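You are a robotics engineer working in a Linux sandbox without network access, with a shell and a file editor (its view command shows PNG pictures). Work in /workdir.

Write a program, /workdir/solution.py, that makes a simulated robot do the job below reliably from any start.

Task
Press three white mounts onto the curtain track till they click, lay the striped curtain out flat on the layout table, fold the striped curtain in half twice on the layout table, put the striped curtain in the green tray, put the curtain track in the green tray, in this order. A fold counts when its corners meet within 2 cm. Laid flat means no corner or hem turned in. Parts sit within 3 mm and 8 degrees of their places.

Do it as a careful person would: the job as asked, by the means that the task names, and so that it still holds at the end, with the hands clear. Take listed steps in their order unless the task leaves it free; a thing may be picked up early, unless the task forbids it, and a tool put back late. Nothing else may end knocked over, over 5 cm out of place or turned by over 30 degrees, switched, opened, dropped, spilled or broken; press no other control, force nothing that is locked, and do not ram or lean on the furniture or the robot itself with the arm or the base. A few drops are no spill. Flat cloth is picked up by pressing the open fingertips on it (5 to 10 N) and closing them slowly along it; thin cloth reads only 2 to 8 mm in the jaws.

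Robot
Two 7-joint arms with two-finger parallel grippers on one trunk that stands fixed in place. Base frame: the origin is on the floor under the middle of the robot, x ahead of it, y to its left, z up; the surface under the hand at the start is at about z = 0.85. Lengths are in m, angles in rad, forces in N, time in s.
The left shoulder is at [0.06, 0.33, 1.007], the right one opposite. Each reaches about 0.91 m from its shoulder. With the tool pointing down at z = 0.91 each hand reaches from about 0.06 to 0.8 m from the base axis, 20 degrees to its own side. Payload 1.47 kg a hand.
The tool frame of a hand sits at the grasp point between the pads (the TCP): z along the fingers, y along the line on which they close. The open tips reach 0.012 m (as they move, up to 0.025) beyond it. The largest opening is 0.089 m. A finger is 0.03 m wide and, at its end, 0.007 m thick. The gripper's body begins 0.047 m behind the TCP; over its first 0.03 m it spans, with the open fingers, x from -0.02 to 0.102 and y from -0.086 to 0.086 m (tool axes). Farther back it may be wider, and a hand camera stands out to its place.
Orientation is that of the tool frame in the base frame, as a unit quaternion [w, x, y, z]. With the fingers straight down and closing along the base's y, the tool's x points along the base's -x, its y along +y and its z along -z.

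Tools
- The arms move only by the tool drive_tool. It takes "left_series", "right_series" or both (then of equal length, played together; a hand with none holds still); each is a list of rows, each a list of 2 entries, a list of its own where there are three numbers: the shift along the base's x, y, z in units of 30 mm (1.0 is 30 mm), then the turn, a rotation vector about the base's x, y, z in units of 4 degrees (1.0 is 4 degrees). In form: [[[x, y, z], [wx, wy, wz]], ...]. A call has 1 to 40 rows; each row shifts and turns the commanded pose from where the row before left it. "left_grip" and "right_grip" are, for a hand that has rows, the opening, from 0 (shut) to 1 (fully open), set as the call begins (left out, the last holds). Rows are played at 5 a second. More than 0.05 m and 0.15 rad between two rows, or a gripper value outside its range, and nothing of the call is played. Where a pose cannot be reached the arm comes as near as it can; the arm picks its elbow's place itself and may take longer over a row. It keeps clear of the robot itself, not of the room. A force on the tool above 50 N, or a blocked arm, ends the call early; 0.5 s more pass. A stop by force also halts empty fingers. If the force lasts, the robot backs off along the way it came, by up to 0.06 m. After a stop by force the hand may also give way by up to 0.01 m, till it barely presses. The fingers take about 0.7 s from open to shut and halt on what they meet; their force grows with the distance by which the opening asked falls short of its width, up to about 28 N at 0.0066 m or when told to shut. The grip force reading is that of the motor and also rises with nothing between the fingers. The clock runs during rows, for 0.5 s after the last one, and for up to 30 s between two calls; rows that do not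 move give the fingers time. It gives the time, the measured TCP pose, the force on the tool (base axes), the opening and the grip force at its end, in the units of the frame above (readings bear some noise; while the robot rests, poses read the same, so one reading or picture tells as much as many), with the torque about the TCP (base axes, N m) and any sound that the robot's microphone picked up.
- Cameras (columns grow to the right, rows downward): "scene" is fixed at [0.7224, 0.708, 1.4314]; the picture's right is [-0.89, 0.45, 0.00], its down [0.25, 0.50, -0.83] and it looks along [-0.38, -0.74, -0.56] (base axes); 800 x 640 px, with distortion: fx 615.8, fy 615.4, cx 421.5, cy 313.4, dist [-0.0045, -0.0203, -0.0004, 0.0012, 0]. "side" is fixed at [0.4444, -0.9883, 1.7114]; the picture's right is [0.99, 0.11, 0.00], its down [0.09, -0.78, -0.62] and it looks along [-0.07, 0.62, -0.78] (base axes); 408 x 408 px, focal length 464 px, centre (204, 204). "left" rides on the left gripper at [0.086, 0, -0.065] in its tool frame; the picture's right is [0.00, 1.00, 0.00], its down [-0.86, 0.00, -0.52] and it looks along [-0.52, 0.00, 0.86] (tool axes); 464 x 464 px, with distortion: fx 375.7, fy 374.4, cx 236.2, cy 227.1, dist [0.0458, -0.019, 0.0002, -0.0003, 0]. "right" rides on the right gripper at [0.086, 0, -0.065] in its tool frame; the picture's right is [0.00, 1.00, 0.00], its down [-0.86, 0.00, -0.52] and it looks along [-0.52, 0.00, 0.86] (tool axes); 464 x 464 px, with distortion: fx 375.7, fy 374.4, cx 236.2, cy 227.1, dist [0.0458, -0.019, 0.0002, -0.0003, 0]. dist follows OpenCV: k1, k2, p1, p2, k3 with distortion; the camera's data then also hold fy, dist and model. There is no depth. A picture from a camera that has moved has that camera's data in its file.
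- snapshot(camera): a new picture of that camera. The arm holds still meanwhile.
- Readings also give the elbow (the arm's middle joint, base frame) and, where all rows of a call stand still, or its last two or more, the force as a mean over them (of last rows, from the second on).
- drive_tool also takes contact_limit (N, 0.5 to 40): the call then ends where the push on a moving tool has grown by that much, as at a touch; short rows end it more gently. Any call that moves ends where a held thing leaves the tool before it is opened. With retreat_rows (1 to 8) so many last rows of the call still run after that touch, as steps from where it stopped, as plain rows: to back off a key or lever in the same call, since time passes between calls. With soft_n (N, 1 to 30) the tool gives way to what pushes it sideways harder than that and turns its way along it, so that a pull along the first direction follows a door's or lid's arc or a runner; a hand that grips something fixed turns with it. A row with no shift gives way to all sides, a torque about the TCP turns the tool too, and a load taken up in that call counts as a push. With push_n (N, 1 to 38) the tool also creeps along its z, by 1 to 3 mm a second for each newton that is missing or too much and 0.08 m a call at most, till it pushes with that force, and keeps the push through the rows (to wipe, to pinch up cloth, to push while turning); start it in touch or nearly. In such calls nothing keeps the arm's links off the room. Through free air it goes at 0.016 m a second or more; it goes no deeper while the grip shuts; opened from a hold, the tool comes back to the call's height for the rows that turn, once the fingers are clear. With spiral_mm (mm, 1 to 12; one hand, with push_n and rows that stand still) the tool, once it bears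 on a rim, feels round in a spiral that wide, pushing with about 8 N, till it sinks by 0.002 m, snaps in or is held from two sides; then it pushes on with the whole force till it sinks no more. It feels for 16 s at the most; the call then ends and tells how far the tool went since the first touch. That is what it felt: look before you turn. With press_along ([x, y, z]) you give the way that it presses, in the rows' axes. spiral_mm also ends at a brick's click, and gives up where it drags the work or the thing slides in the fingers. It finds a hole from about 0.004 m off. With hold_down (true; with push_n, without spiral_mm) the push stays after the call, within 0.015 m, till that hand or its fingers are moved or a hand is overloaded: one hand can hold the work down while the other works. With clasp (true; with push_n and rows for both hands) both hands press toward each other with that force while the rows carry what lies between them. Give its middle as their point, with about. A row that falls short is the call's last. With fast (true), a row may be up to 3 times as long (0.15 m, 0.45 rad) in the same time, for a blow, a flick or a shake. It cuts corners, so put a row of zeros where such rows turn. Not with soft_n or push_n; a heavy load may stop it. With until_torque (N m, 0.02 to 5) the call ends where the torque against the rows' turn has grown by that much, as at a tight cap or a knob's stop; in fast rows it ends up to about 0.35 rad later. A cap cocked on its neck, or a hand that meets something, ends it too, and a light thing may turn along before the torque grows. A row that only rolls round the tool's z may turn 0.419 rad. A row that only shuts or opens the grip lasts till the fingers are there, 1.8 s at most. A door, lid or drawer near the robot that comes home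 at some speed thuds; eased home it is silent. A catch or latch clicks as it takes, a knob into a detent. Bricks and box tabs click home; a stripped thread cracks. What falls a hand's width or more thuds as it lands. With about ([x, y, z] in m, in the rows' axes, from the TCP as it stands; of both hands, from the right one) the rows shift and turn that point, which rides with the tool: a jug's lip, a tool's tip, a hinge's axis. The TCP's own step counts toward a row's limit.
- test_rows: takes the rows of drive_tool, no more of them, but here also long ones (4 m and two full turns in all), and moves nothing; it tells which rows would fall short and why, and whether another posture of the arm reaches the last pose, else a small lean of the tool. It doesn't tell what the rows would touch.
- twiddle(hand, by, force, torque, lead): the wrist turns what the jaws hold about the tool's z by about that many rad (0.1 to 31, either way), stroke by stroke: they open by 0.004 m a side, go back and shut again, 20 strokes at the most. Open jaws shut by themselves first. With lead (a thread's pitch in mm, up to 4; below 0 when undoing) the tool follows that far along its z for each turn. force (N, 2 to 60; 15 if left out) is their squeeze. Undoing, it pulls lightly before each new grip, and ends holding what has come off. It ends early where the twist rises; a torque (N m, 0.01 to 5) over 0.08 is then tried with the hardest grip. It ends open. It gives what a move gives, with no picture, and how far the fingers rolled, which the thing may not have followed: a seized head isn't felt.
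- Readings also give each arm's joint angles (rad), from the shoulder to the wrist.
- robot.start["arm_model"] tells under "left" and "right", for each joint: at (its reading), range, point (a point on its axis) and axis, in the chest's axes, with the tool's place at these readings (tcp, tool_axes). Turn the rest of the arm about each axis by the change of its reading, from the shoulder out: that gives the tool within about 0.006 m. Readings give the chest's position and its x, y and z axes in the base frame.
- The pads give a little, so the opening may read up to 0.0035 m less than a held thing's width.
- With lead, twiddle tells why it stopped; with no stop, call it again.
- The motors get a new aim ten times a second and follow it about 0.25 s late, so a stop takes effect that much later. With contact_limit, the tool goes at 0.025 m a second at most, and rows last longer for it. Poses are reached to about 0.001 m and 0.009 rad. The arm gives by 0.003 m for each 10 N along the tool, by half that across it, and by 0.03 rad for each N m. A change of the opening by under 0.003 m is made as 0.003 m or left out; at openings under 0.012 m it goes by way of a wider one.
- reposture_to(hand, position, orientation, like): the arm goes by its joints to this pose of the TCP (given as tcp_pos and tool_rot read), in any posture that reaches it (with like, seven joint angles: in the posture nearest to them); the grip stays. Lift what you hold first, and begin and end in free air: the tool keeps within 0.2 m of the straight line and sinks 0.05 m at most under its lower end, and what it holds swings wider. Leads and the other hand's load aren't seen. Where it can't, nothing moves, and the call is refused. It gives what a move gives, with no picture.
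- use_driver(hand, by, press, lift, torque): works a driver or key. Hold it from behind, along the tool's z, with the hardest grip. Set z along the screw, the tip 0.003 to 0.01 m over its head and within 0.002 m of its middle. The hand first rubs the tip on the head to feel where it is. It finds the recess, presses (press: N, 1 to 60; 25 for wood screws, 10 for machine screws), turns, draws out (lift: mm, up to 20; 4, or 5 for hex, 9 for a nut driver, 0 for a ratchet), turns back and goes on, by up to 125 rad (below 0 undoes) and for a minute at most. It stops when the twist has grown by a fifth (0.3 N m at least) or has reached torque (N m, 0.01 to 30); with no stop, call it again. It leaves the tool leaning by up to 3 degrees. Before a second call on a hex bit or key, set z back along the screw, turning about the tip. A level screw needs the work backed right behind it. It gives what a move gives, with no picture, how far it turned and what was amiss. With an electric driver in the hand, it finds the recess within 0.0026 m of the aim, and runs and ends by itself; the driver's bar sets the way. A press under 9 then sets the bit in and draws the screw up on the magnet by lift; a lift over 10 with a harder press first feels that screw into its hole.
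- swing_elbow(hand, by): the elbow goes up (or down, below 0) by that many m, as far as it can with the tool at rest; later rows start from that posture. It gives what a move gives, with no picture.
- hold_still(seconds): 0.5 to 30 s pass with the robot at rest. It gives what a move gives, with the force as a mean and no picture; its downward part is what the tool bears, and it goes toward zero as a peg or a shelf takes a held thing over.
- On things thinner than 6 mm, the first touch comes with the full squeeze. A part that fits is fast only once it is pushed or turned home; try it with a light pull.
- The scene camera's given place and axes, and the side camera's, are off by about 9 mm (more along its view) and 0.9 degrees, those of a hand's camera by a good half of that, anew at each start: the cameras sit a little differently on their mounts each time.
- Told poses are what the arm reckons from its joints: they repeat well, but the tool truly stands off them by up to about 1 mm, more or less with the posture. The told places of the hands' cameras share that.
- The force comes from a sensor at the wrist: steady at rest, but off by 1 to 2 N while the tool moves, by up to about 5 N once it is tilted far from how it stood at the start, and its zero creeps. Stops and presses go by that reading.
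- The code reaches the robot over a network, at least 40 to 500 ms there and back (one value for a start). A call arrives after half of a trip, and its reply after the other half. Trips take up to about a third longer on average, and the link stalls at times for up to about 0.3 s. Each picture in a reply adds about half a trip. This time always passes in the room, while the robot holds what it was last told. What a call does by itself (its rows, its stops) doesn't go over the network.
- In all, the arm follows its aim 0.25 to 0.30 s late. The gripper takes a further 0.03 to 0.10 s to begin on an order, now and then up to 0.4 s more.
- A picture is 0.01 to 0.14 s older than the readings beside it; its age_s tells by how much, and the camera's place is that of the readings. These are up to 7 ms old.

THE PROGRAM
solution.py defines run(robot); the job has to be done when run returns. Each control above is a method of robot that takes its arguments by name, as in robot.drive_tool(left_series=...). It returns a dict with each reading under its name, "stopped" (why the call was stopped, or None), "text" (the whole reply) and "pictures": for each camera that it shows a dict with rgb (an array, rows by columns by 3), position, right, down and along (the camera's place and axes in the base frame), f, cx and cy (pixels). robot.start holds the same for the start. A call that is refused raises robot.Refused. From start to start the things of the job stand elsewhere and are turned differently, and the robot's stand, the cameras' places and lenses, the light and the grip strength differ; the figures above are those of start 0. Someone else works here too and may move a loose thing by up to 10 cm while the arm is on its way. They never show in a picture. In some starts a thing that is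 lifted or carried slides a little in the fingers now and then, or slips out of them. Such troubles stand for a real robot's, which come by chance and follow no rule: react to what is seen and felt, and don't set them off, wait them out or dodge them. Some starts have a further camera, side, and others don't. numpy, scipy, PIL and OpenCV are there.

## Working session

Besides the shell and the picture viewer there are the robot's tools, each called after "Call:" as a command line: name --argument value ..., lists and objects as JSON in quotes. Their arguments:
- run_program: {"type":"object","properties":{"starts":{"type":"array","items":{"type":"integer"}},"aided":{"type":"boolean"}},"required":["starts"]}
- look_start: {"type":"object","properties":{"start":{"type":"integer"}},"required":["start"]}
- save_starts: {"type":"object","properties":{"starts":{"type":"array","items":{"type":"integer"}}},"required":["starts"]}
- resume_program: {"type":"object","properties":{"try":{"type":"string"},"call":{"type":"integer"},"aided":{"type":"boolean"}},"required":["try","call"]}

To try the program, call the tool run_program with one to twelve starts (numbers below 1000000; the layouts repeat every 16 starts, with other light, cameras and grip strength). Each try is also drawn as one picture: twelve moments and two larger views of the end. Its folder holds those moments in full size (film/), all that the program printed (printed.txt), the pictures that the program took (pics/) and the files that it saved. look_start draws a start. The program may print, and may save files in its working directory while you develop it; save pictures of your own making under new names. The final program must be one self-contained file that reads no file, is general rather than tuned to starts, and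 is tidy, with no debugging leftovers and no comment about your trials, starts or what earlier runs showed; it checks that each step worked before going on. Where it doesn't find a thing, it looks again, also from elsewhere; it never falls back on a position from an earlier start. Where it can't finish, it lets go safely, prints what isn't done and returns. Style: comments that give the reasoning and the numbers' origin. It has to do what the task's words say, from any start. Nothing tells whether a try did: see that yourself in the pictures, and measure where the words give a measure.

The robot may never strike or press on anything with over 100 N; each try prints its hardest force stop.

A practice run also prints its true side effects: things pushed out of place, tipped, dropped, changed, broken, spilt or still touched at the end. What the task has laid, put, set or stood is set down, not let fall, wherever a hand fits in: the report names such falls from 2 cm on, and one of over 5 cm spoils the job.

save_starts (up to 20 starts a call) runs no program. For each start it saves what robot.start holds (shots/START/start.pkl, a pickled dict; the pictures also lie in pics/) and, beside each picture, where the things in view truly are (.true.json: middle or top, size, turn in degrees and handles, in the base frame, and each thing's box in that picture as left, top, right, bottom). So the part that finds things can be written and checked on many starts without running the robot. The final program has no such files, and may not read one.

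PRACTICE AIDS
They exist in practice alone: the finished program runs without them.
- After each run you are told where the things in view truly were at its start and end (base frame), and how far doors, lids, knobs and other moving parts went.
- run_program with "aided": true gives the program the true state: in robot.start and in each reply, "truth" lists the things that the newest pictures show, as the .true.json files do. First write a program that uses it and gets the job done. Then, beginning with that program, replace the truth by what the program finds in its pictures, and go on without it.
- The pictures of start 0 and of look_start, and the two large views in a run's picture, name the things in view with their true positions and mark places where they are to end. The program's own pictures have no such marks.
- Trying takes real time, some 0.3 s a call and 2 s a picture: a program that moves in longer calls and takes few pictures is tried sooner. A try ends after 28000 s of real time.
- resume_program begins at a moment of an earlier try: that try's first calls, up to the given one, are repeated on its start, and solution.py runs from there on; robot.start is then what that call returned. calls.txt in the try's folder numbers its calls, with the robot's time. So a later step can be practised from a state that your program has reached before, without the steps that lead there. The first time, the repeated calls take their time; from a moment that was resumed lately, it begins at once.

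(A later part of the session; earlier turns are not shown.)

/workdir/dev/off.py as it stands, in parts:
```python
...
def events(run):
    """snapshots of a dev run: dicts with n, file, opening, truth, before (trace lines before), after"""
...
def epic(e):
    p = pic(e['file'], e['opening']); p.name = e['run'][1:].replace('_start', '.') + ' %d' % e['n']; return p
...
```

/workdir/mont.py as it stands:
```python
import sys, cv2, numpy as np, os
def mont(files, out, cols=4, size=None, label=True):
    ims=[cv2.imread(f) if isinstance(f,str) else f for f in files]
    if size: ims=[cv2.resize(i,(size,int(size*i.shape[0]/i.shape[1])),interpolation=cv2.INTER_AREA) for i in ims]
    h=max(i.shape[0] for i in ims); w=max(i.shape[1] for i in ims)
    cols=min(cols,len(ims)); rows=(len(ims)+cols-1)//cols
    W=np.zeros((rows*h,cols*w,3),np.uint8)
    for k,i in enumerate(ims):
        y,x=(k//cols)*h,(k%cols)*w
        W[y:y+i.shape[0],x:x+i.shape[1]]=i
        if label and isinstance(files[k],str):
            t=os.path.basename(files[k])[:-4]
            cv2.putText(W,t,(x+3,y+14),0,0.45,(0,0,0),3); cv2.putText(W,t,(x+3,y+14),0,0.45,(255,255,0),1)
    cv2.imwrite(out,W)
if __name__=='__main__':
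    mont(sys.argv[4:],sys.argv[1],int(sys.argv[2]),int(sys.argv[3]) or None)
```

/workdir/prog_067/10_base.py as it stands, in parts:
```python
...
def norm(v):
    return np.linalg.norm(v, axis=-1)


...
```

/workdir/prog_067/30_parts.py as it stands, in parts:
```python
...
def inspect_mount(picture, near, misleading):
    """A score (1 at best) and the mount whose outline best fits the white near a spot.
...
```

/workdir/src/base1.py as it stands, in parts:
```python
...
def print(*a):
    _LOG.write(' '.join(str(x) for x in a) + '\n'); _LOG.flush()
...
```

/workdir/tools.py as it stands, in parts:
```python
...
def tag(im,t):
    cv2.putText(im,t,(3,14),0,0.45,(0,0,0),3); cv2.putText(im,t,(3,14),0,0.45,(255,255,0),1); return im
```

```bash
cd /workdir/dev; cat build.sh wrap.py common.py var23.py var21.py var22.py
```

```text
#!/bin/bash
# usage: build.sh [variant file]
cd /workdir
python3 - "$1" <<'PY'
import sys, glob
s = ''.join(open(f).read() for f in sorted(glob.glob('prog/*.py')))
w = open('dev/wrap.py').read().replace('#VARIANTS', open(sys.argv[1]).read() if sys.argv[1] else '')
open('solution.py', 'w').write(s + w)
compile(s + w, 'solution.py', 'exec')
PY
python3 -m pyflakes solution.py 2>/dev/null | head


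# ======================= DEV WRAPPER (not part of the final program)
import os, time, traceback, builtins, functools
_LOG = open('log.txt', 'w')
START = int(os.getcwd().split('start')[-1]) if 'start' in os.getcwd() else 0
def log(*a):
    _LOG.write(' '.join(str(x) for x in a) + '\n'); _LOG.flush()
np.set_printoptions(precision=4, suppress=True, legacy='1.25')
class _Proxy:
    def __init__(s, r): s.r = r; s.start = r.start; s.Refused = r.Refused; s.n = 0; s.clock = r.start.get('clock', 0); s.truth = r.start.get('truth')
    def __getattr__(s, name):
        def f(**kw):
            t = time.time(); r = getattr(s.r, name)(**kw); s.n += 1
            opts = {k: (round(v, 2) if isinstance(v, float) else v) for k, v in kw.items() if not k.endswith('series') and k not in ('position', 'orientation', 'like')}
            rows = [f'{k[0]}{len(v)}' for k, v in kw.items() if k.endswith('series')]
            extra = [l[:150] for l in r['text'].split('\n') if not l.startswith(('left', 'right', 'chest', 'clock', 'taken', 'stopped'))]
            line = f'[{s.n} {name[:5]} {" ".join(rows)} {opts} t={r.get("clock", s.clock):.0f} real {time.time() - t:.0f}] {(r["stopped"] or "")[:90]} {" ".join(extra)}'
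            s.clock = r.get('clock', s.clock)
            if 'left_tcp_pos' in r:
                for h in HANDS:
                    if r[h + '_tcp_pos'][2] < 0.96 or r[h + '_grip_force'] > 5 or r['stopped']:
                        line += f' | {h[0]} {r[h + "_tcp_pos"]} F{r[h + "_contact_force"]} w{r[h + "_grip_width"]} gf{r[h + "_grip_force"]}'
            log(line)
            if 'left_elbow' in r and name != 'snapshot': log('   J', *[f"{h[0]} {np.round(r[h + '_joint angles'], 1).tolist()} e{np.round(r[h + '_elbow'], 2).tolist()}" for h in HANDS])
            if r.get('truth'):
                s.truth = r['truth']
                for t in r['truth']:
                    if t['name'] == 'striped curtain': log('   T curtain', t['own_corners'], 'top', t['top_z'], 'open', t['lies_open'])
                log('   T', *[f"{t['name'][-5:]} {t['centre']} y{t.get('yaw')} t{t.get('tilt')};" for t in r['truth'] if t['name'] in ('track mount', 'curtain track')])
            return r
        return f
def _trace(cls, *names):
    for name in names:
        def deco(fn, name=name):
            @functools.wraps(fn)
            def g(*a, **k):
                log('>', name, *[x for x in a[1:] if isinstance(x, (str, int, float, Pose, Track))]); r = fn(*a, **k)
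                if isinstance(r, (bool, Track, np.ndarray, tuple)) or cls is None: log('<', name, r)
                if isinstance(r, Scene): log('< scene', r.track, 'loose', [(m.head[:2].round(4).tolist(), *([] if m.upright() else [m.axis.round(2).tolist()])) for m in r.loose], 'bare', r.bare, 'edge', r.table.edge)
                if isinstance(r, Cloth):
                    q = r.quadrangle(); log('< cloth', 'flaw %.3f' % r.flaw(), 'rag %.3f' % q[1], 'box', q[0].round(3).tolist(), 'corners', [(c.xy.round(3).tolist(), int(c.taped), int(c.clear)) for c in r.corners()])
                return r
            return g
        if cls is None: globals()[name] = deco(globals()[name])
        elif hasattr(cls, name): setattr(cls, name, deco(getattr(cls, name)))
def resumed(robot, name):
    import pickle
    errors, d = pickle.load(open(f'/workdir/runs/{name}/state.pkl', 'rb'))
    table = Table.__new__(Table); table.__dict__.update(d); table.plan = Plan.__new__(Plan); table.plan.__dict__.update(d['plan'])
    arms = Arms(robot); arms.errors = errors; arms.clicks = 3
    if 'left_tcp_pos' not in arms.readings: arms.call('hold_still', seconds=0.5)
    return arms, table
def counter():
    n = int(open('/workdir/dev/counter').read()); open('/workdir/dev/counter', 'w').write(str(n + 1)); return n
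def see(arms, text=''):
    arms.call('snapshot', camera='scene')
    for t in arms.readings.get('truth') or []:
        if t['name'] == 'striped curtain': 
            c = np.array(t['own_corners']); print(text, (c * 1000).round().astype(int).tolist(), t['top_z'], t['lies_open'], 'gaps', [int(1000 * norm(c[i] - c[j])) for i in range(4) for j in range(i) if norm(c[i] - c[j]) < 0.1]); return c
#VARIANTS
_trace(TrackWork, 'survey', 'move_track', 'take', 'fit_one', 'stand_mount', 'seat', 'press', 'press_all', 'into_tray', 'right_mount')
_trace(CurtainWork, 'look', 'pinch', 'drag', 'lay', 'fold', 'spread', 'tow', 'swivel', 'pull_aside', 'lay_flat', 'unfold')
_trace(None, 'find_stud', 'find_held_mount', 'find_tray')
_run = run
def run(robot):
    global PROXY
    PROXY = _Proxy(robot)
    try: _run(PROXY)
    except Exception: log(traceback.format_exc()); print(traceback.format_exc()[-300:])
    log('END cpu', time.process_time())
class Late(Exception): pass
def close(self, cloth, z):
    self.arms.travel({'left': overhead((cloth.centre[0] - 0.03, cloth.centre[1]), z)}); self.arms.look('left')
def cs():
    return np.array([t for t in PROXY.truth if t['name'] == 'striped curtain'][0]['own_corners'])
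def gaps(name):
    if not PROXY.truth: return
    c = cs(); g = [int(1000 * norm(c[i] - c[j])) for i in range(4) for j in range(i) if norm(c[i] - c[j]) < 0.12]
    d = str(((c[1:] - c[0])[:, :2] * 1000).round().astype(int).tolist()).replace(' ', '')
    print(f'{name} {max(g) if len(g) == 6 else g}', d if len(g) == 6 else '', end='; '); log('GAPS', name, g, d); return g
_call = Arms.call
def call(self, *a, **k):
    if PROXY.clock > LIMIT: raise Late()
    return _call(self, *a, **k)
Arms.call = call
LIMIT = 300
for _n in ('drag', 'lay', 'swivel', 'unpinch'):
    def _d(fn, n=_n):
        def g(*a, **k): print(n[0], end=''); return fn(*a, **k)
        return g
    setattr(CurtainWork, _n, _d(getattr(CurtainWork, _n)))
def quick_clear(arms, work):
    scene = work.survey(); edge = scene.table.edge
    for m in list(scene.loose):
        if m.head[0] < edge + 0.53 and abs(m.head[1]) < 0.3:
            ways = sorted(work.mount_grasps(scene, [m]), key=lambda w: w[0])
            if not ways: continue
            _, hand, _, yaw, pitch, shift, _ = ways[0]; g = legal(hand, m.grasp(yaw, pitch, shift))
            arms.travel({hand: g.drawn_back(0.06)}, 0.06); arms.move({hand: g}); arms.stay([hand], 0, rest=2)
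            arms.move({hand: [g.z(0.97), legal(hand, g.at([edge - 0.06, 0.1 * SIDE[hand], 0.97]))]}, step=0.07, turn=0.28, fast=True); arms.stay([hand], 0.06)
            scene.loose.remove(m)
    for _ in range(3):
        o = scene.track.outline()
        if (o[:, 1] < -0.23).all() or (o[:, 0] > edge + 0.53).all(): break
        places = [Track(xy, angle) for xy in grid(np.arange(0.5, 0.75, 0.01), (-0.41,)) for angle in (PI / 2 - 0.2, PI / 2, PI / 2 + 0.2)]
        place = max(places, key=lambda place: min(scene.room(place.outline(), track=False), 0.06) - 0.01 * place.centre[0])
        work.move_track(scene, place, detour=(-0.045, 0.28))
        scene = Scene(arms.survey(), work.first)
    return scene.table
exec(open('/workdir/dev/common.py').read())
def well_folded(self, cloth, folds):
    log('> checked', folds); close(self, cloth, 1.15 if folds == 1 else 1.07); gaps(f'F{folds}')
    return cloth.flaw(folds) < 0.05
CurtainWork.well_folded = well_folded
_lay_flat = CurtainWork.lay_flat
def lay_flat(self):
    global FORCED
    cloth = _lay_flat(self); print(' flaw %.3f' % cloth.flaw(), end='; ')
    if not FORCED and START % 3 == 0 and PROXY.clock < 330:
        FORCED = True; self.swivel(cloth); cloth = _lay_flat(self); print(' flaw %.3f' % cloth.flaw(), end='; ')
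    return cloth
CurtainWork.lay_flat = lay_flat
_park = TrackWork.park_track
def park(self):
    table = _park(self); print('parked t%d;' % PROXY.clock, end=' ')
    d = dict(table.__dict__); d['plan'] = dict(d['plan'].__dict__)
    import pickle; pickle.dump((self.arms.errors, d), open('state.pkl', 'wb')); return table
TrackWork.park_track = park
_tow = CurtainWork.tow
def tow(self, *a): _tow(self, *a); gaps('tray')
CurtainWork.tow = tow
_main = run
def run(robot):
    global LIMIT, FORCED
    LIMIT, FORCED = 540, False
    try: _main(robot)
    except Late: print('late')
class Late(Exception): pass
def close(self, cloth, z):
    self.arms.travel({'left': overhead((cloth.centre[0] - 0.03, cloth.centre[1]), z)}); self.arms.look('left')
def cs():
    return np.array([t for t in PROXY.truth if t['name'] == 'striped curtain'][0]['own_corners'])
def gaps(name):
    if not PROXY.truth: return
    c = cs(); g = [int(1000 * norm(c[i] - c[j])) for i in range(4) for j in range(i) if norm(c[i] - c[j]) < 0.12]
    d = str(((c[1:] - c[0])[:, :2] * 1000).round().astype(int).tolist()).replace(' ', '')
    print(f'{name} {max(g) if len(g) == 6 else g}', d if len(g) == 6 else '', end='; '); log('GAPS', name, g, d); return g
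_call = Arms.call
def call(self, *a, **k):
    if PROXY.clock > LIMIT: raise Late()
    return _call(self, *a, **k)
Arms.call = call
LIMIT = 300
for _n in ('drag', 'lay', 'shake_out', 'unpinch'):
    def _d(fn, n=_n):
        def g(*a, **k): print(n[0], end=''); return fn(*a, **k)
        return g
    setattr(CurtainWork, _n, _d(getattr(CurtainWork, _n)))
def quick_clear(arms, work):
    scene = work.survey(); edge = scene.table.edge
    for m in list(scene.loose):
        if m.head[0] < edge + 0.53 and abs(m.head[1]) < 0.3:
            ways = sorted(work.mount_grasps(scene, [m]), key=lambda w: w[0])
            if not ways: continue
            _, hand, _, yaw, pitch, shift, _ = ways[0]; g = legal(hand, m.grasp(yaw, pitch, shift))
            arms.travel({hand: g.drawn_back(0.06)}, 0.06); arms.move({hand: g}); arms.stay([hand], 0, rest=2)
            arms.move({hand: [g.z(0.97), legal(hand, g.at([edge - 0.06, 0.1 * SIDE[hand], 0.97]))]}, step=0.07, turn=0.28, fast=True); arms.stay([hand], 0.06)
            scene.loose.remove(m)
    for _ in range(3):
        o = scene.track.outline()
        if (o[:, 1] < -0.23).all() or (o[:, 0] > edge + 0.53).all(): break
        places = [Track(xy, angle) for xy in grid(np.arange(0.5, 0.75, 0.01), (-0.41,)) for angle in (PI / 2 - 0.2, PI / 2, PI / 2 + 0.2)]
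        place = max(places, key=lambda place: min(scene.room(place.outline(), track=False), 0.06) - 0.01 * place.centre[0])
        work.move_track(scene, place, detour=(-0.045, 0.28))
        scene = Scene(arms.survey(), work.first)
    return scene.table
def well_folded(self, cloth, folds):
    log('> checked', folds); close(self, cloth, 1.15 if folds == 1 else 1.07); gaps(f'F{folds}')
    return cloth.flaw(folds) < 0.05
CurtainWork.well_folded = well_folded
def stroke(arms, cloth):
    box = cloth.quadrangle()[0]; c = cs()[:, :2]
    x, y = c[1][0] + 0.045, box[:, 1].min()
    pose = legal('right', Pose([x, y + 0.02, 0.93], 0)); arms.travel({'right': pose}, 0)
    for h in (0.009, 0.006, 0.004):
        p = pose.z(TABLE + TIP + h)
        arms.move({'right': [p, p.shifted((0, 0.035)), p.shifted((0, 0.035)).up(0.025), p.up(0.025)]}, step=0.012); gaps(f's{h}')
STARTS = list(range(32, 44))
def run(robot):
    global OPENING, SIDED, SHIFT, TOW, LIMIT, K, TWIST
    K = STARTS.index(START)
    arms = Arms(robot); arms.calibrate(); work = TrackWork(arms); LIMIT = 160
    try:
        curtain = CurtainWork(arms, quick_clear(arms, work)); print('t%d;' % PROXY.clock, end=' '); LIMIT = PROXY.clock + 215
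        d = dict(curtain.table.__dict__); d['plan'] = dict(d['plan'].__dict__)
        import pickle; pickle.dump((arms.errors, d), open('state.pkl', 'wb'))
        w, TWIST, SIDED = ((0.058, (-0.2, 0), 1), (0.05, (-0.2, 0.2), 1), (0.068, (-0.2, 0.2), 1), (0.058, (-0.25, 0.25), 0))[K % 4]; OPENING = 0.037, w
        TOW = (0.024, 0.034, 0.044)[K % 3]
        print(w, TWIST, SIDED, TOW, end=' '); log('VAR', w, TWIST, SIDED)
        cloth = curtain.lay_flat(True); print(' flaw %.3f' % cloth.flaw(), end='; ')
        cloth, ok = curtain.fold_twice(cloth); print('t%d' % PROXY.clock, end='; ')
        if ok:
            if K // 4 != 1: stroke(arms, cloth); cloth = curtain.look()
            curtain.tow(cloth, curtain.tray()); gaps('tray'); cloth = curtain.look(); print('t%d' % PROXY.clock)
    except GiveUp as t: print('Not done', t)
    except Late: return print('late')
exec(open('/workdir/dev/common.py').read().replace("'shake_out', ", "'swivel', "))
def run(robot):
    global LIMIT
    LIMIT = 9999
    arms, table = resumed(robot, f'067_start{START}')
    W = CurtainWork(arms, table); W.handled = True; W.near = np.array([0.48, 0.0])
    c = W.look(); see(arms, 'before')
    W.swivel(c, PI); c = W.look(); see(arms, 'swivelled')
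    ways = list(W.lay_holds(c)); print([round(h.cost, 2) for h in ways])
    if ways:
        W.lay(min(ways, key=lambda h: h.cost)); c = W.look(); see(arms, 'laid'); print(c.flaw())
```

```bash
cd /workdir/dev; python3 ls.py 069_start53 | cut -c1-220 | head -150
```

```text
    T curtain [[.35 .332 .851] [.257 .21 .851] [.481 .146 .851] [.459 .316 .851]] top .903 open .28
    T track [.646 .013 .86]; [.45 -.033 .861]; [.704 .223 .861]; [.41 .095 .861];
16 < scene [.6453 .0137] 1.3161 loose [([.7038 .2239], ([.4506 -.0324], ([.4104 .0955],] bare [-1 0 1] edge .19
16 > move_track [.56 . ] 1.5707
19 > take left [ .6373 -.0235 .8785] yaw=1.3161 .018 .042
    T track [.559 .0 .86]; [.45 -.033 .861]; [.704 .223 .861]; [.41 .095 .861];
34 < scene [.558  .0005] 1.5787 loose [([.7035 .2239], ([.4507 -.0325], ([.4105 .0954],] bare [-1 0 1] edge .192
34 > fit_one
37 > take right [ .4501 -.0329 .879 ] yaw=-2.6179 .026
42 < take False
    T track [.559 .0 .86]; [.397 -.112 .861]; [.704 .223 .861]; [.41 .095 .861];
48 < scene [.5579 .0002] 1.5783 loose [([.7039 .2239], ([.3975 -.1113], ([.4103 .0954],] bare [-1 0 1] edge .19
48 > fit_one
51 > take right [ .3966 -.1115 .879 ] yaw=-2.0943 .026
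54 > seat right [ .3966 -.1118 .8795] yaw=-2.0988 [-.0003 .0045]
55 < find_held_mount [ .0006 -.0005 . ]
 [56 drive r11 {} t=84] STOP r the held thing left the tool; the commanded pose is now th | r [.5339 -.1146 .9213] F[-.3 .1 .2] w.0 gf21.5
    T track [.559 .0 .86]; [.526 -.181 .861] y-20.0 t180; [.704 .223 .861]; [.41 .095 .861];
56 < seat False
62 < scene [.5578 .0003] 1.5777 loose [([.7039 .2241], ([.4102 .0953], ([.5263 -.1765],] bare [-1 0 1] edge .188
62 > fit_one
71 > take right [ .5301 -.1801 .8795] yaw=-2.8797 [-.1932 -.0518] .026
74 > stand_mount right [ .5299 -.1798 .8796] yaw=-2.8836 [-.1933 -.0513]
    T track [.559 .0 .86]; [.494 -.203 .867] y-46.0 t111; [.704 .223 .861]; [.41 .095 .861];
    T track [.559 .0 .86]; [.482 -.204 .861] y-108.0 t71; [.704 .223 .861]; [.41 .095 .861];
85 < scene [ .5581 -. ] 1.5774 loose [([.7039 .224], ([.4106 .0954], ([.4887 -.2014] [.9 .33 .3]] bare [-1 0 1] edge .19
85 > fit_one
88 > take right [ .4938 -.2004 .8814] yaw=-2.7925 [-.3289 -.1197] .026
91 > stand_mount right [ .4938 -.1999 .8817] yaw=-2.7946 [-.3289 -.1148]
    T track [.559 .0 .86]; [.5 -.2 .861] y-140.0 t1; [.704 .223 .861]; [.41 .095 .861];
102 < scene [ .5609 -.0003] 1.5748 loose [([.7038 .2239], ([.5003 -.2002], ([.4106 .095],] bare [-1 0 1] edge .192
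102 > fit_one
105 > take right [ .4992 -.2006 .879 ] yaw=-2.8797 .026
108 > seat right [ .4989 -.2005 .8797] yaw=-2.8747 [ .0048 -.0054]
109 < find_held_mount [.001 .0004 . ]
    T track [.559 .0 .86]; [.537 -.115 .903] y-155.0 t1; [.704 .223 .861]; [.41 .095 .861];
111 < find_stud [ .5597 -.115 ]
111 < find_held_mount [.0016 .0005 . ]
113 > press right [ .5595 -.115  .8917] yaw=-3.1375 
 [115 drive r5 {push_n: 25} t=179] heard: snap | r [.5616 -.1141 .8914] F[-7.8 -4.5 24.7] w.0256 gf27.3
    T track [.562 .001 .86]; [.563 -.114 .873]; [.704 .223 .861]; [.41 .095 .861];
115 < press True
123 < scene [.5616 .0015] 1.5776 loose [([.7038 .2241], ([.4104 .0948],] bare [0 1] edge .19
123 > fit_one
126 > take left [.704  .2234 .879 ] yaw=2.8797 .026
129 > seat left [.7042 .224  .8792] yaw=2.8829 [-.0003 -.002 ]
130 < find_held_mount [-.0003 .0005 . ]
    T track [.562 .001 .86]; [.563 -.114 .873]; [.536 .001 .903]; [.41 .095 .861];
132 < find_stud [.5624 .0007]
132 < find_held_mount [-.0004 . . ]
136 > press left [.5624 .0007 .8912] yaw=3.1484 
 [138 drive l5 {push_n: 25} t=213] heard: snap | l [.5644 .0 .891] F[-6.8 5.3 24.8] w.0252 gf27.1
    T track [.564 .0 .86]; [.564 -.115 .873]; [.564 .0 .873]; [.41 .095 .861];
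138 < press True
146 < scene [.563  .0007] 1.5772 loose [([.4106 .0954],] bare [1] edge .192
146 > fit_one
149 > take right [.4059 .0881 .879 ] yaw=-2.0943 .026
152 > seat right [.4063 .0888 .8789] yaw=-2.0961 [.0007 .0027]
    T curtain [[.35 .332 .851] [.257 .21 .851] [.484 .148 .851] [.459 .316 .851]] top .904 open .28
153 < find_held_mount [ .0073 -.0007 . ]
 [154 drive r17 {} t=241] STOP r the held thing left the tool; the commanded pose is now th | r [.5056 .018 .9213] F[.1 -.2 .2] w.0 gf18.8
    T track [.564 .0 .86]; [.564 -.115 .873]; [.564 .0 .873]; [.485 -.088 .861] y123.0 t180;
154 < seat False
160 < scene [.5627 .0009] 1.5783 loose [([.4844 -.0865] [.0 .0 -1.0]] bare [1] edge .192
160 > fit_one
177 < scene [.5629 .0008] 1.5775 loose [([.4846 -.0862] [.0 .0 -1.0]] bare [1] edge .19
177 > fit_one
194 < scene [.5627 .0009] 1.5768 loose [([.4844 -.0863] [.0 .0 -1.0]] bare [1] edge .188
194 > fit_one
211 < scene [.5626 .0006] 1.5767 loose [([.4852 -.0846],] bare [1] edge .192
211 > fit_one
230 < scene [.563  .0007] 1.5772 loose [([.4845 -.0872] [.0 .0 -1.0]] bare [1] edge .19
230 > fit_one
247 < scene [.5629 .0006] 1.5780 loose [([.4847 -.0868] [.0 .0 -1.0]] bare [1] edge .192
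247 > fit_one
250 > take right [ .4881 -.0856 .8795] yaw=-2.6179 [-.1732 -.1 ] .026
254 > stand_mount right [ .4881 -.0857 .8789] yaw=-2.6189 [-.1748 -.0986]
    T track [.564 .0 .86]; [.564 -.115 .873]; [.564 .0 .873]; [.494 -.202 .867] y108.0 t111;
    T track [.564 .0 .86]; [.564 -.115 .873]; [.564 .0 .873]; [.48 -.201 .861] y101.0 t74;
265 < scene [.563  .0005] 1.5772 loose [([.4867 -.1981] [.9 .33 .3]] bare [1] edge .192
265 > fit_one
268 > take right [ .4917 -.1963 .8814] yaw=-2.7925 [-.3289 -.1197] .026
271 > stand_mount right [ .4917 -.1966 .8813] yaw=-2.7906 [-.3248 -.1249]
    T track [.564 .0 .86]; [.564 -.115 .873]; [.564 .0 .873]; [.5 -.2 .861] y73.0 t2;
282 < scene [.5629 .0007] 1.5772 loose [([.5008 -.1997],] bare [1] edge .192
282 > fit_one
285 > take right [ .4999 -.2005 .879 ] yaw=-2.8797 .026
288 > seat right [ .4998 -.201  .8784] yaw=-2.8767 [-.0028 .0057]
289 < find_held_mount [ .0003 -.0001 . ]
    T track [.564 .0 .86]; [.564 -.115 .873]; [.564 .0 .873]; [.537 .116 .903] y58.0 t1;
291 < find_stud [.5633 .1149]
291 < find_held_mount [.0005 .0009 . ]
294 > press right [.563  .1149 .8904] yaw=-3.1351 
    T track [.564 -.001 .86]; [.564 -.116 .873]; [.564 -.001 .873]; [.564 .114 .874];
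 [296 drive r5 {push_n: 25} t=456] heard: snap | r [.5651 .1163 .8903] F[-5.7 -5.6 22.9] w.0252 gf26.8
296 < press True
304 < scene [.5643 .0014] 1.5772 loose [] bare [] edge .192
309 < scene [.5644 .0015] 1.5770 loose [] bare [] edge .19
309 > move_track [ .64 -.41] 1.7707
312 > take right [ .566  -.0365 .8785] yaw=-4.7061 .018 .042
    T track [.641 -.41 .86]; [.663 -.523 .873]; [.641 -.41 .873]; [.618 -.297 .873];
326 < scene [ .6408 -.4104] 1.7716 loose [] bare [] edge .192
326 > lay_flat
328 < cloth flaw .186 rag .029 box [[.282 .189] [.463 .061] [.497 .288] [.281 .332]] corners [([.258 .21] 0 0 ([.353 .113] 0 0 ([.465 .082] 1 0 ([.498 .259] 1 0 ([.458 .317] 1 1 ([.34 .341] 0 0 ([.269 .272] 0 0]
328 > drag
328 > pinch
    T curtain [[.29 .139 .851] [.279 .042 .851] [.41 -.239 .851] [.558 -.036 .851]] top .891 open .48
344 < cloth flaw .136 rag .022 box [[.272 -.021] [.357 -.283] [.565 -.018] [.293 .168]] corners [([.36 -.269] 1 0 ([.41 -.242] 1 0 ([.559 -.036] 1 1 ([.291 .137] 0 1]
344 > lay
344 > pinch
345 END cpu 40.0684
```

```bash
cd /workdir/dev; cat ls.py f6.py w1.py w2.py pk.py; python3 f6.py 069; cat ../runs/069_start44/printed.txt; ls ../runs/069_start44
```

```text
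# compact log: ls.py run [from_call to_call] ; flags: -a all calls, -c curtain truth only
import sys, re
args = [a for a in sys.argv[1:] if not a.startswith('-')]; fl = ''.join(a for a in sys.argv[1:] if a.startswith('-'))
lo, hi = (int(args[1]), int(args[2])) if len(args) > 2 else (0, 9999)
n = 0; last = {}
def short(l):
    l = re.sub(r'array\(|np\.float64\(|Pose\(p=|Track\(centre=|\)|lean=|angle=|\'', '', l)
    l = re.sub(r'(\d\.\d{4})\d+', r'\1', l); l = re.sub(r'\[-?0\.,? +-?0\.\]', '', l)
    l = re.sub(r'stopped in row \d+ \((\w)\w+ hand: ', r'STOP \1 ', l); l = l.replace('the force on the tool changed by as much as was asked; the c', 'touch').replace('the force on the tool changed by as much as was asked; the', 'touch')
    l = re.sub(r' real \d+', '', l); l = re.sub(r'(left|right)_grip', 'g', l); l = re.sub(r' +', ' ', l).replace(' 0.', ' .').replace('[0.', '[.').replace('-0.', '-.').replace('w0.', 'w.').replace(', ', ' ')
    return l
for l in open(f'/workdir/runs/{args[0]}/log.txt'):
    l = l.rstrip()
    m = re.match(r'\[(\d+) ', l)
    if m: n = int(m.group(1))
    if l.startswith('   J') and 'j' not in fl: continue
    if l.startswith('   T'):
        key = 'c' if 'T curtain' in l else 'm'
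        v = [float(x) for x in re.findall(r'-?\d+\.\d+', re.sub(r'y-?[\d.]+', '', l))] + [int(t) / 5000 for t in re.findall(r' t(\d+);', l)]
        if key in last and len(last[key]) == len(v) and max([abs(a - b) for a, b in zip(v, last[key])] + [0]) < 0.0025: continue
        if 'a' not in fl and not pending: continue
        last[key] = v
        if lo <= n <= hi and not ('c' in fl and key == 'm') and not ('m' in fl and key == 'c'): print('  ', short(re.sub(r' y-?[\d.]+ t0;', ';', l).replace('mount ', '')))
        continue
    if m:
        pending = 'snaps' in l or 'stopped' in l or 'heard' in l
        if 'a' not in fl and not ('heard' in l or ('stopped' in l and 'changed by as much' not in l)): continue
        l = re.sub(r'\| [lr] \[[^\]]*, 1\.\d+\] F\[[^\]]*\] w[\d.]+ gf[0-4]\.\d', '', l)
    if l.startswith(('> survey', '> find', '> look', '< take True', '< pinch True', 'PRESSVAR', '< seat True', '> inspect', '< inspect')): continue
    if lo <= n <= hi: print(f'{n}' if not m else '', short(l)[:330])
# table of F2 results: f6.py 065 066
import sys, re, ast, glob, numpy as np
np.set_printoptions(legacy='1.25')
for run in sys.argv[1:]:
  for f in sorted(glob.glob(f'/workdir/runs/{run}_start*/log.txt')):
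    var = ([l.strip()[4:] for l in open(f) if l.startswith('VAR')] + [''])[0]
    k = 0; on = False; rec = []
    for l in open(f):
        if l.startswith('> fold '): k += 1; on = True; rec.append(dict(first=None, hang=None, last=None, tries=0, w=None, ws=[]))
        elif l.startswith('> look'): on = False
        if not on: continue
        r = rec[-1]
        if l.startswith('['): cur = {h: (np.array(ast.literal_eval(p)) * 1000 - (0, 0, 875), round(float(w) * 1000, 1)) for h, p, w in re.findall(r'\| ([lr]) (\[[^\]]*\]) F\[[^\]]*\] w([\d.]+)', l)}; line = l
        if l.startswith('   T curtain'):
            c = np.array(ast.literal_eval(l[l.index('[['):l.index(']]') + 2])) * 1000 - (0, 0, 850)
            if r['first'] is None: r['first'] = c
            if len(cur) == 2 and all(w < 12 for _, w in cur.values()) and 5 < max(p[2] for p, _ in cur.values()) < 16 and 'push_n' not in line and r['hang'] is None: r['ws'].append([w for _, w in cur.values()])
            if c[:, 2].max() < 0 and c[:, 2].min() < -15: r['hang'] = c; r['w'] = [w for _, w in cur.values()]
            r['last'] = c
    I = lambda v: str(np.round(v).astype(int).tolist()).replace(' ', '')
    for i, r in enumerate(rec):
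        c0, h, c = r['first'], r['hang'], r['last']
        if h is None or np.linalg.norm(c0[0] - c0[1]) > 60 or np.linalg.norm(c0[0] - c0[3]) < 200: continue
        mp = max(np.linalg.norm(c[i] - c[j]) for i in range(4) for j in range(i))
        print(f.split('/')[-2].replace('_start', '.'), var[:26].ljust(26), 'F1 10', I((c0[1] - c0[0])[:2]), '23', I((c0[2] - c0[3])[:2]), 'w', str(r['ws']).replace(' ', ''), 'hang z', I(h[1:, 2] - h[0, 2]), 'end x', I(c[1:, 0] - c[0, 0]), 'y', I(c[1:, 1] - c[0, 1]), 'max %d' % mp)
# time course of the corners during the tow, in the packet's frame
import sys, re, ast, glob, numpy as np
np.set_printoptions(legacy='1.25')
I = lambda v: str(np.round(v).astype(int).tolist()).replace(' ', '')
for run in sys.argv[1:]:
  for f in sorted(glob.glob(f'/workdir/runs/{run}_start*/log.txt')):
    on = False; out = []; flip = None
    for l in open(f):
        if l.startswith('> tow'): on = True
        if l.startswith(('GAPS tray', '> look')) and out: break
        if not on: continue
        if l.startswith('['): cur = {h: (np.array(ast.literal_eval(p)) * 1000, ast.literal_eval(F), float(w) * 1000) for h, p, F, w in re.findall(r'\| ([lr]) (\[[^\]]*\]) F(\[[^\]]*\]) w([\d.]+)', l)}
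        if l.startswith('   T curtain'):
            c = np.array(ast.literal_eval(l[l.index('[['):l.index(']]') + 2])) * 1000
            if flip is None: flip = c[3, 2] > c[1, 2]; c0 = None
            if flip: c = np.roll(c, 2, 0)
            d = c[1:] - c[0]
            if 'r' in cur: out.append((cur['r'], d, c[0]))
    print(f.split('/')[-2])
    last = None
    for (p, F, w), d, c in out:
        if last is None or abs(d - last).max() > 1.5 or w < 12 and lw > 12: print('    hand', I(p), 'w%.1f' % w, 'F', I(F), 'c0', I(c), *[I(x) for x in d]); last = d
        lw = w
# time course of the corners during the F2 pinch
import sys, re, ast, glob, numpy as np
np.set_printoptions(legacy='1.25')
I = lambda v: str(np.round(v).astype(int).tolist()).replace(' ', '')
for run in sys.argv[1:]:
  for f in sorted(glob.glob(f'/workdir/runs/{run}*/log.txt')):
    k = 0; on = False; c0 = None
    print(f.split('/')[-2])
    for l in open(f):
        if l.startswith('> fold '): k += 1; on = k == 2; c0 = None
        if l.startswith('> look'): on = False
        if not on: continue
        if l.startswith('['): cur = {h: (np.array(ast.literal_eval(p)) * 1000, ast.literal_eval(F), float(w) * 1000) for h, p, F, w in re.findall(r'\| ([lr]) (\[[^\]]*\]) F(\[[^\]]*\]) w([\d.]+)', l)}
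        if l.startswith('   T curtain') and len(cur) == 2:
            c = np.array(ast.literal_eval(l[l.index('[['):l.index(']]') + 2])) * 1000
            if c0 is None: c0 = c; flip = c[3, 1] > c[1, 1]; last = None
            d = np.roll(c - c0, 2 * flip, 0)
            if abs(d).max() < 100 and (last is None or abs(d - last).max() > 1.5): print('   w %.1f %.1f z %d F %.0f' % (cur['l'][2], cur['r'][2], cur['r'][0][2], cur['r'][1][2]), 'A', I(d[1]), 'B', I(d[0]), 'C', I(d[3]), 'D', I(d[2]), 'top', l.split('top')[1].split()[0]); last = d
# pk.py run... : close views of the packet after F2 and in the tray
from off import *
ims = []; W = int(os.environ.get('W', 350))
for run in runs(*sys.argv[1:]):
    ev = events(run); sel = [e for e in ev if e['stage'] == 'checked' and e['curtain'] is not None and np.ptp(e['curtain'][:, :2], axis=0).max() < 0.08]
    for e in sel[:1]:
        p = epic(e); pl = Plan([p], TABLE + 0.004, 0.003, p.position[:2], 0.3); c = pl.xy[largest(pl.closed(orange(pl), 0.03))]; c = (c.min(0) + c.max(0)) / 2
        pl = Plan([p], TABLE + 0.005, 0.25 / W, c, 0.125); im = plan_rgb(pl, [p], TABLE + 0.005)
        for q, col in zip(e['curtain'], [(255, 0, 0), (0, 255, 0), (255, 0, 255), (255, 255, 0)]): cv2.circle(im, px(pl, q[:2]), 2, col, -1)
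        ims.append(tag(flip(im), p.name))
mont(ims, '/workdir/view/m.png', 1400 // W)
069.44                            F1 10 [-4,-13] 23 [1,-5] w [[3.2,3.2]] hang z [17,2,-2] end x [-7,-8,1] y [-16,-9,1] max 18
069.45                            F1 10 [-9,-11] 23 [3,-5] w [[2.3,2.7]] hang z [19,-2,-4] end x [-11,-13,-2] y [-15,-10,4] max 21
069.46                            F1 10 [-3,-9] 23 [-1,-2] w [[9.2,3.2]] hang z [15,-1,-5] end x [-7,-20,-11] y [-12,-3,4] max 23
069.47                            F1 10 [1,-10] 23 [-2,-1] w [[3.6,3.3]] hang z [20,0,-1] end x [-4,-3,3] y [-15,-5,1] max 18
069.48                            F1 10 [-2,1] 23 [5,3] w [[2.9,2.9]] hang z [-6,-3,9] end x [5,4,-9] y [11,8,-1] max 18
069.49                            F1 10 [-1,-11] 23 [1,-2] w [[2.7,3.2]] hang z [17,3,-3] end x [-7,10,3] y [-17,-6,4] max 23
069.50                            F1 10 [-3,-11] 23 [5,-4] w [[2.9,3.2]] hang z [14,-1,-5] end x [-7,1,1] y [-12,-3,5] max 18
069.51                            F1 10 [3,2] 23 [4,1] w [] hang z [-13,-14,1] end x [17,14,2] y [13,15,5] max 21
069.52                            F1 10 [-3,-12] 23 [0,-6] w [[9.5,3.1]] hang z [18,0,-4] end x [-8,7,13] y [-15,-3,5] max 29
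069.54                            F1 10 [-2,-1] 23 [6,11] w [[4.7,3.1]] hang z [-2,9,24] end x [0,-14,-19] y [2,-8,-20] max 29
069.55                            F1 10 [-6,-13] 23 [1,-6] w [[2.9,2.9]] hang z [17,-1,-5] end x [-9,-9,-1] y [-14,-3,5] max 24
parked t214; dlu flaw 0.011; F1 [13, 7] ; F2 18 [[-7,-16],[-8,-9],[1,1]]; tray 31 [[-8,-27],[-6,-5],[1,3]]; Done.
cal.pkl
calls.txt
film
film.png
log.txt
pics
printed.txt
solution.py
state.pkl
```

```bash
cd /workdir/dev; cat off.py; python3 ls.py 069_start53 -a 160 250 | cut -c1-200 | grep -v "drive l.* r" | head -60; ls ../runs/069_start53/pics | head -100 | tr '\n' ' '
```

```text
# offline helpers: load saved pictures as Picture objects
import sys, glob, os, json, re, pickle, time, ast
sys.path.insert(0, '/workdir')
for _f in sorted(glob.glob('/workdir/prog/*.py')): exec(compile(open(_f).read(), _f, 'exec'))
def log(*a):
    if os.environ.get('V'): print(*a)
from tools import load, tag, highs
from mont import mont
def tool_of(d):
    r, dn, al = (np.array(d[k], float) for k in ('right', 'down', 'along'))
    x = -0.857 * dn - 0.515 * al; z = -0.515 * dn + 0.857 * al
    p = d['position'] - 0.086 * x + 0.065 * z
    n = math.hypot(z[0], z[1]); lean = z[:2] / max(n, 1e-9) * math.atan2(n, -z[2])
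    F = Pose(p, 0, lean).axes().T @ np.array([x, r, z]).T
    return Pose(p, -math.atan2(F[1, 0], F[0, 0]), lean)
def hand_of(f): return 'right' if 'right' in os.path.basename(f) else 'left'
def handpics(run): return [f for f in sorted(glob.glob(f'/workdir/runs/{run}/pics/*.png')) if re.search('left|right', os.path.basename(f))]
_cal = {}
def cal(run):
    p = f'/workdir/runs/{run}/cal.pkl'
    if not os.path.exists(p):
        shots = [(hand_of(f), Picture(load(f), tool_of(load(f)), OPEN)) for f in (handpics(run)[:8] if run < '007' else handpics(run)[2:10])]
        pickle.dump(camera_errors(shots), open(p, 'wb'))
    return pickle.load(open(p, 'rb'))
def pic(f, opening=OPEN):
    run = f.split('/')[-3]; d = load(f); P = Picture(d, tool_of(d), opening, cal(run)[hand_of(f)]); P.rgb = d['rgb']; P.name = run[2:].replace('_start', '.') + ' ' + os.path.basename(f)[:5]
    return P
def plan_rgb(plan, pics, z):
    out = np.zeros(plan.seen.shape + (3,), np.uint8); best = np.full(plan.seen.shape, np.inf)
    for p in pics:
        uv = p.pixel(at_height(plan.xy, z)).astype(np.float32); off = norm(plan.xy - p.position[:2])
        use = (cv2.remap(p.clear(), uv[..., 0], uv[..., 1], cv2.INTER_NEAREST) > 0) & (off < best); best[use] = off[use]
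        out[use] = cv2.remap(p.rgb[..., ::-1].copy(), uv[..., 0], uv[..., 1], cv2.INTER_CUBIC)[use]
    return out
def px(plan, xy): return tuple(int(v) for v in np.round(plan.index(xy)[::-1]))
def flip(im): return np.ascontiguousarray(im[::-1, ::-1])
def truth(n):
    T = {}
    for f in glob.glob(f'/workdir/shots/{n % 16}/pics/*.true.json'):
        d = json.load(open(f)); d = d if isinstance(d, list) else d.get('things', d)
        for t in d: T[(t['name'], str(t.get('centre', t.get('top'))))] = t
    return list(T.values())

def events(run):
    """snapshots of a dev run: dicts with n, file, opening, truth, before (trace lines before), after"""
    files = [f for f in handpics(run) if not os.path.basename(f).startswith('000')]; out = []; w = {'l': OPEN, 'r': OPEN}; stage = []; cur = None
    for l in open(f'/workdir/runs/{run}/log.txt'):
        m = re.match(r'\[(\d+) (\w+)', l)
        if m:
            cur = None
            for h in ('left', 'right'):
                g = re.search(h + r"_grip': ([\d.]+)", l)
                if g: w[h[0]] = float(g.group(1)) * OPEN
            for h, v in re.findall(r'\| ([lr]) \[[^\]]*\] F\[[^\]]*\] w([\d.]+)', l): w[h] = float(v)
            if m.group(2) == 'snaps' and 'scene' not in l:
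                f = files[len(out)]; cur = dict(n=int(m.group(1)), file=f, opening=w[hand_of(f)[0]], after=[], stage=stage[-1] if stage else '', run=run, mounts=[], track=None, curtain=None); out.append(cur)
        elif l.startswith('   J'): pass
        elif l.startswith('   T curtain'):
            if cur: cur['curtain'] = np.array(ast.literal_eval(l[l.index('[['):l.index(']]') + 2]))
        elif l.startswith('   T'):
            for name, c, y, t in re.findall(r'(track|mount) (\[[^\]]*\]) y(\S+) t(\d+)', l) if cur else []:
                v = (np.array(ast.literal_eval(c)), math.radians(float(y)), int(t))
                if name == 'track': cur['track'] = v
                else: cur['mounts'].append(v)
        else:
            if l.startswith('>') and not l.startswith('> find'): stage.append(l.split()[1])
            if cur: cur['after'].append(l.strip())
    return out
def epic(e):
    p = pic(e['file'], e['opening']); p.name = e['run'][1:].replace('_start', '.') + ' %d' % e['n']; return p
def runs(*prefixes): return [os.path.basename(r) for p in prefixes for r in sorted(glob.glob(f'/workdir/runs/{p}_start*'), key=lambda r: int(r.split('start')[-1]))]
def nums(l): return np.array([float(x) for x in re.findall(r'-?\d+\.\d*(?:e-?\d+)?', l)])
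 [160 snaps {camera: right} t=247]
160 < scene [.5627 .0009] 1.5783 loose [([.4844 -.0865] [.0 .0 -1.0]] bare [1] edge .192
160 > fit_one
 [162 drive r2 {} t=254] | r [.4981 -.0782 .9329] F[-.8 .1 -.3] w.0416 gf0.0
 [163 snaps {camera: right} t=254]
 [164 drive r1 {} t=255]
 [166 drive r2 {} t=259] | r [.4702 -.0583 .9338] F[-1.1 -.4 .9] w.0416 gf0.0
 [167 snaps {camera: right} t=259]
 [168 drive r1 {} t=261]
 [170 drive r2 {} t=265] | r [.4995 -.0797 .9328] F[-1.0 .2 -.4] w.0416 gf0.0
 [171 snaps {camera: right} t=265]
 [172 drive r1 {} t=266]
 [174 snaps {camera: left} t=269]
 [175 snaps {camera: right} t=269]
 [177 snaps {camera: right} t=273]
177 < scene [.5629 .0008] 1.5775 loose [([.4846 -.0862] [.0 .0 -1.0]] bare [1] edge .19
177 > fit_one
 [179 drive r2 {} t=279] | r [.4991 -.0786 .9336] F[-1.0 -.1 -.4] w.042 gf0.0
 [180 snaps {camera: right} t=279]
 [181 drive r1 {} t=280]
 [183 drive r2 {} t=284] | r [.4695 -.0589 .9328] F[-1.4 -.4 .9] w.042 gf0.0
 [184 snaps {camera: right} t=284]
 [185 drive r1 {} t=286]
 [187 drive r2 {} t=290] | r [.499 -.0804 .9332] F[-.9 .2 -.5] w.042 gf0.0
 [188 snaps {camera: right} t=290]
 [189 drive r1 {} t=292]
 [191 snaps {camera: left} t=294]
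 [192 snaps {camera: right} t=294]
 [194 snaps {camera: right} t=297]
194 < scene [.5627 .0009] 1.5768 loose [([.4844 -.0863] [.0 .0 -1.0]] bare [1] edge .188
194 > fit_one
 [196 drive r2 {} t=304] | r [.4986 -.0787 .933] F[-.8 .2 -.2] w.042 gf0.0
 [197 snaps {camera: right} t=304]
 [198 drive r1 {} t=305]
 [200 drive r2 {} t=309] | r [.4696 -.0592 .9321] F[-1.5 -.4 .9] w.042 gf0.0
 [201 snaps {camera: right} t=309]
 [202 drive r1 {} t=311]
 [204 drive r2 {} t=315] | r [.4987 -.0804 .9335] F[-1.0 .0 -.5] w.042 gf0.0
 [205 snaps {camera: right} t=315]
 [206 drive r1 {} t=317]
 [208 snaps {camera: left} t=320]
 [209 snaps {camera: right} t=320]
 [211 snaps {camera: right} t=323]
211 < scene [.5626 .0006] 1.5767 loose [([.4852 -.0846],] bare [1] edge .192
211 > fit_one
 [213 drive r2 {} t=330]
 [214 repos {hand: right} t=332]
 [215 drive r3 {} t=334] | r [.4854 -.0856 .9335] F[-.4 -.5 -.1] w.0424 gf0.0
 [216 snaps {camera: right} t=334]
 [217 drive r1 {} t=336]
 [219 drive r2 {} t=338] | r [.4977 -.0797 .9334] F[-.7 .1 -.2] w.0424 gf0.0
 [220 snaps {camera: right} t=338]
 [221 drive r1 {} t=340]
 [223 drive r2 {} t=344] | r [.4694 -.0578 .9325] F[-1.3 -.2 1.0] w.0424 gf0.0
 [224 snaps {camera: right} t=344]
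 [225 drive r1 {} t=346]
 [227 snaps {camera: left} t=349]
 [228 snaps {camera: right} t=349]
 [230 snaps {camera: right} t=352]
230 < scene [.563  .0007] 1.5772 loose [([.4845 -.0872] [.0 .0 -1.0]] bare [1] edge .19
000_left.json 000_left.png 000_right.json 000_right.png 000_scene.json 000_scene.png 000_side.json 000_side.png 001_left.json 001_left.png 002_right.json 002_right.png 004_left.json 004_left.png 005_right.json 005_right.png 008_left.json 008_left.png 009_right.json 009_right.png 011_left.json 011_left.png 012_right.json 012_right.png 015_left.json 015_left.png 016_right.json 016_right.png 018_right.json 018_right.png 022_left.json 022_left.png 037_left.json 037_left.png 038_right.json 038_right.png 040_right.json 040_right.png 044_right.json 044_right.png 054_left.json 054_left.png 055_right.json 055_right.png 058_right.json 058_right.png 062_right.json 062_right.png 067_right.json 067_right.png 072_left.json 072_left.png 073_right.json 073_right.png 075_right.json 075_right.png 082_right.json 082_right.png 086_right.json 086_right.png 100_left.json 100_left.png 101_right.json 101_right.png 104_right.json 104_right.png 107_right.json 107_right.png 121_left.json 121_left.png 122_right.json 122_right.png 124_right.json 124_right.png 128_right.json 128_right.png 132_right.json 132_right.png 135_right.json 135_right.png 145_left.json 145_left.png 146_right.json 146_right.png 148_right.json 148_right.png 152_left.json 152_left.png 156_left.json 156_left.png 159_left.json 159_left.png 171_left.json 171_left.png 172_right.json 172_right.png 174_right.json 174_right.png 178_right.json 178_right.png 
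```

```bash
cd /workdir/dev; cat > t46.py <<'E'
from off import *
ev = {e['n']: e for e in events('069_start53')}
ims = []
for n in (163, 167, 171, 216, 249, 65, 69):
    if n not in ev: continue
    e = ev[n]; p = epic(e)
    m = min(e['mounts'], key=lambda m: norm(m[0][:2] - p.tool.p[:2]))
    s, seen = inspect_mount(p, m[0], lambda g, xy: np.zeros(xy.shape[:-1], bool))
    print(n, m, round(float(s), 2), seen)
    ims.append(tag(cv2.resize(p.rgb[..., ::-1].copy(), (350, 350)), p.name))
mont(ims, '/workdir/view/m.png', 4)
E
python3 t46.py
```

```text
163 (array([ 0.485, -0.088,  0.861]), 2.1467549799530254, 180) 0.68 Mount(head=array([ 0.48353784, -0.0881467 ,  0.854     ]), axis=array([ 1.2246468e-16,  0.0000000e+00, -1.0000000e+00]))
167 (array([ 0.485, -0.088,  0.861]), 2.1467549799530254, 180) 0.88 Mount(head=array([ 0.48535962, -0.08874643,  0.854     ]), axis=array([ 1.2246468e-16,  0.0000000e+00, -1.0000000e+00]))
171 (array([ 0.485, -0.088,  0.861]), 2.1467549799530254, 180) 0.68 Mount(head=array([ 0.48324447, -0.08847   ,  0.854     ]), axis=array([ 1.2246468e-16,  0.0000000e+00, -1.0000000e+00]))
216 (array([ 0.485, -0.088,  0.861]), 2.1467549799530254, 180) 0.75 Mount(head=array([ 0.48348563, -0.08796836,  0.854     ]), axis=array([ 1.2246468e-16,  0.0000000e+00, -1.0000000e+00]))
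```

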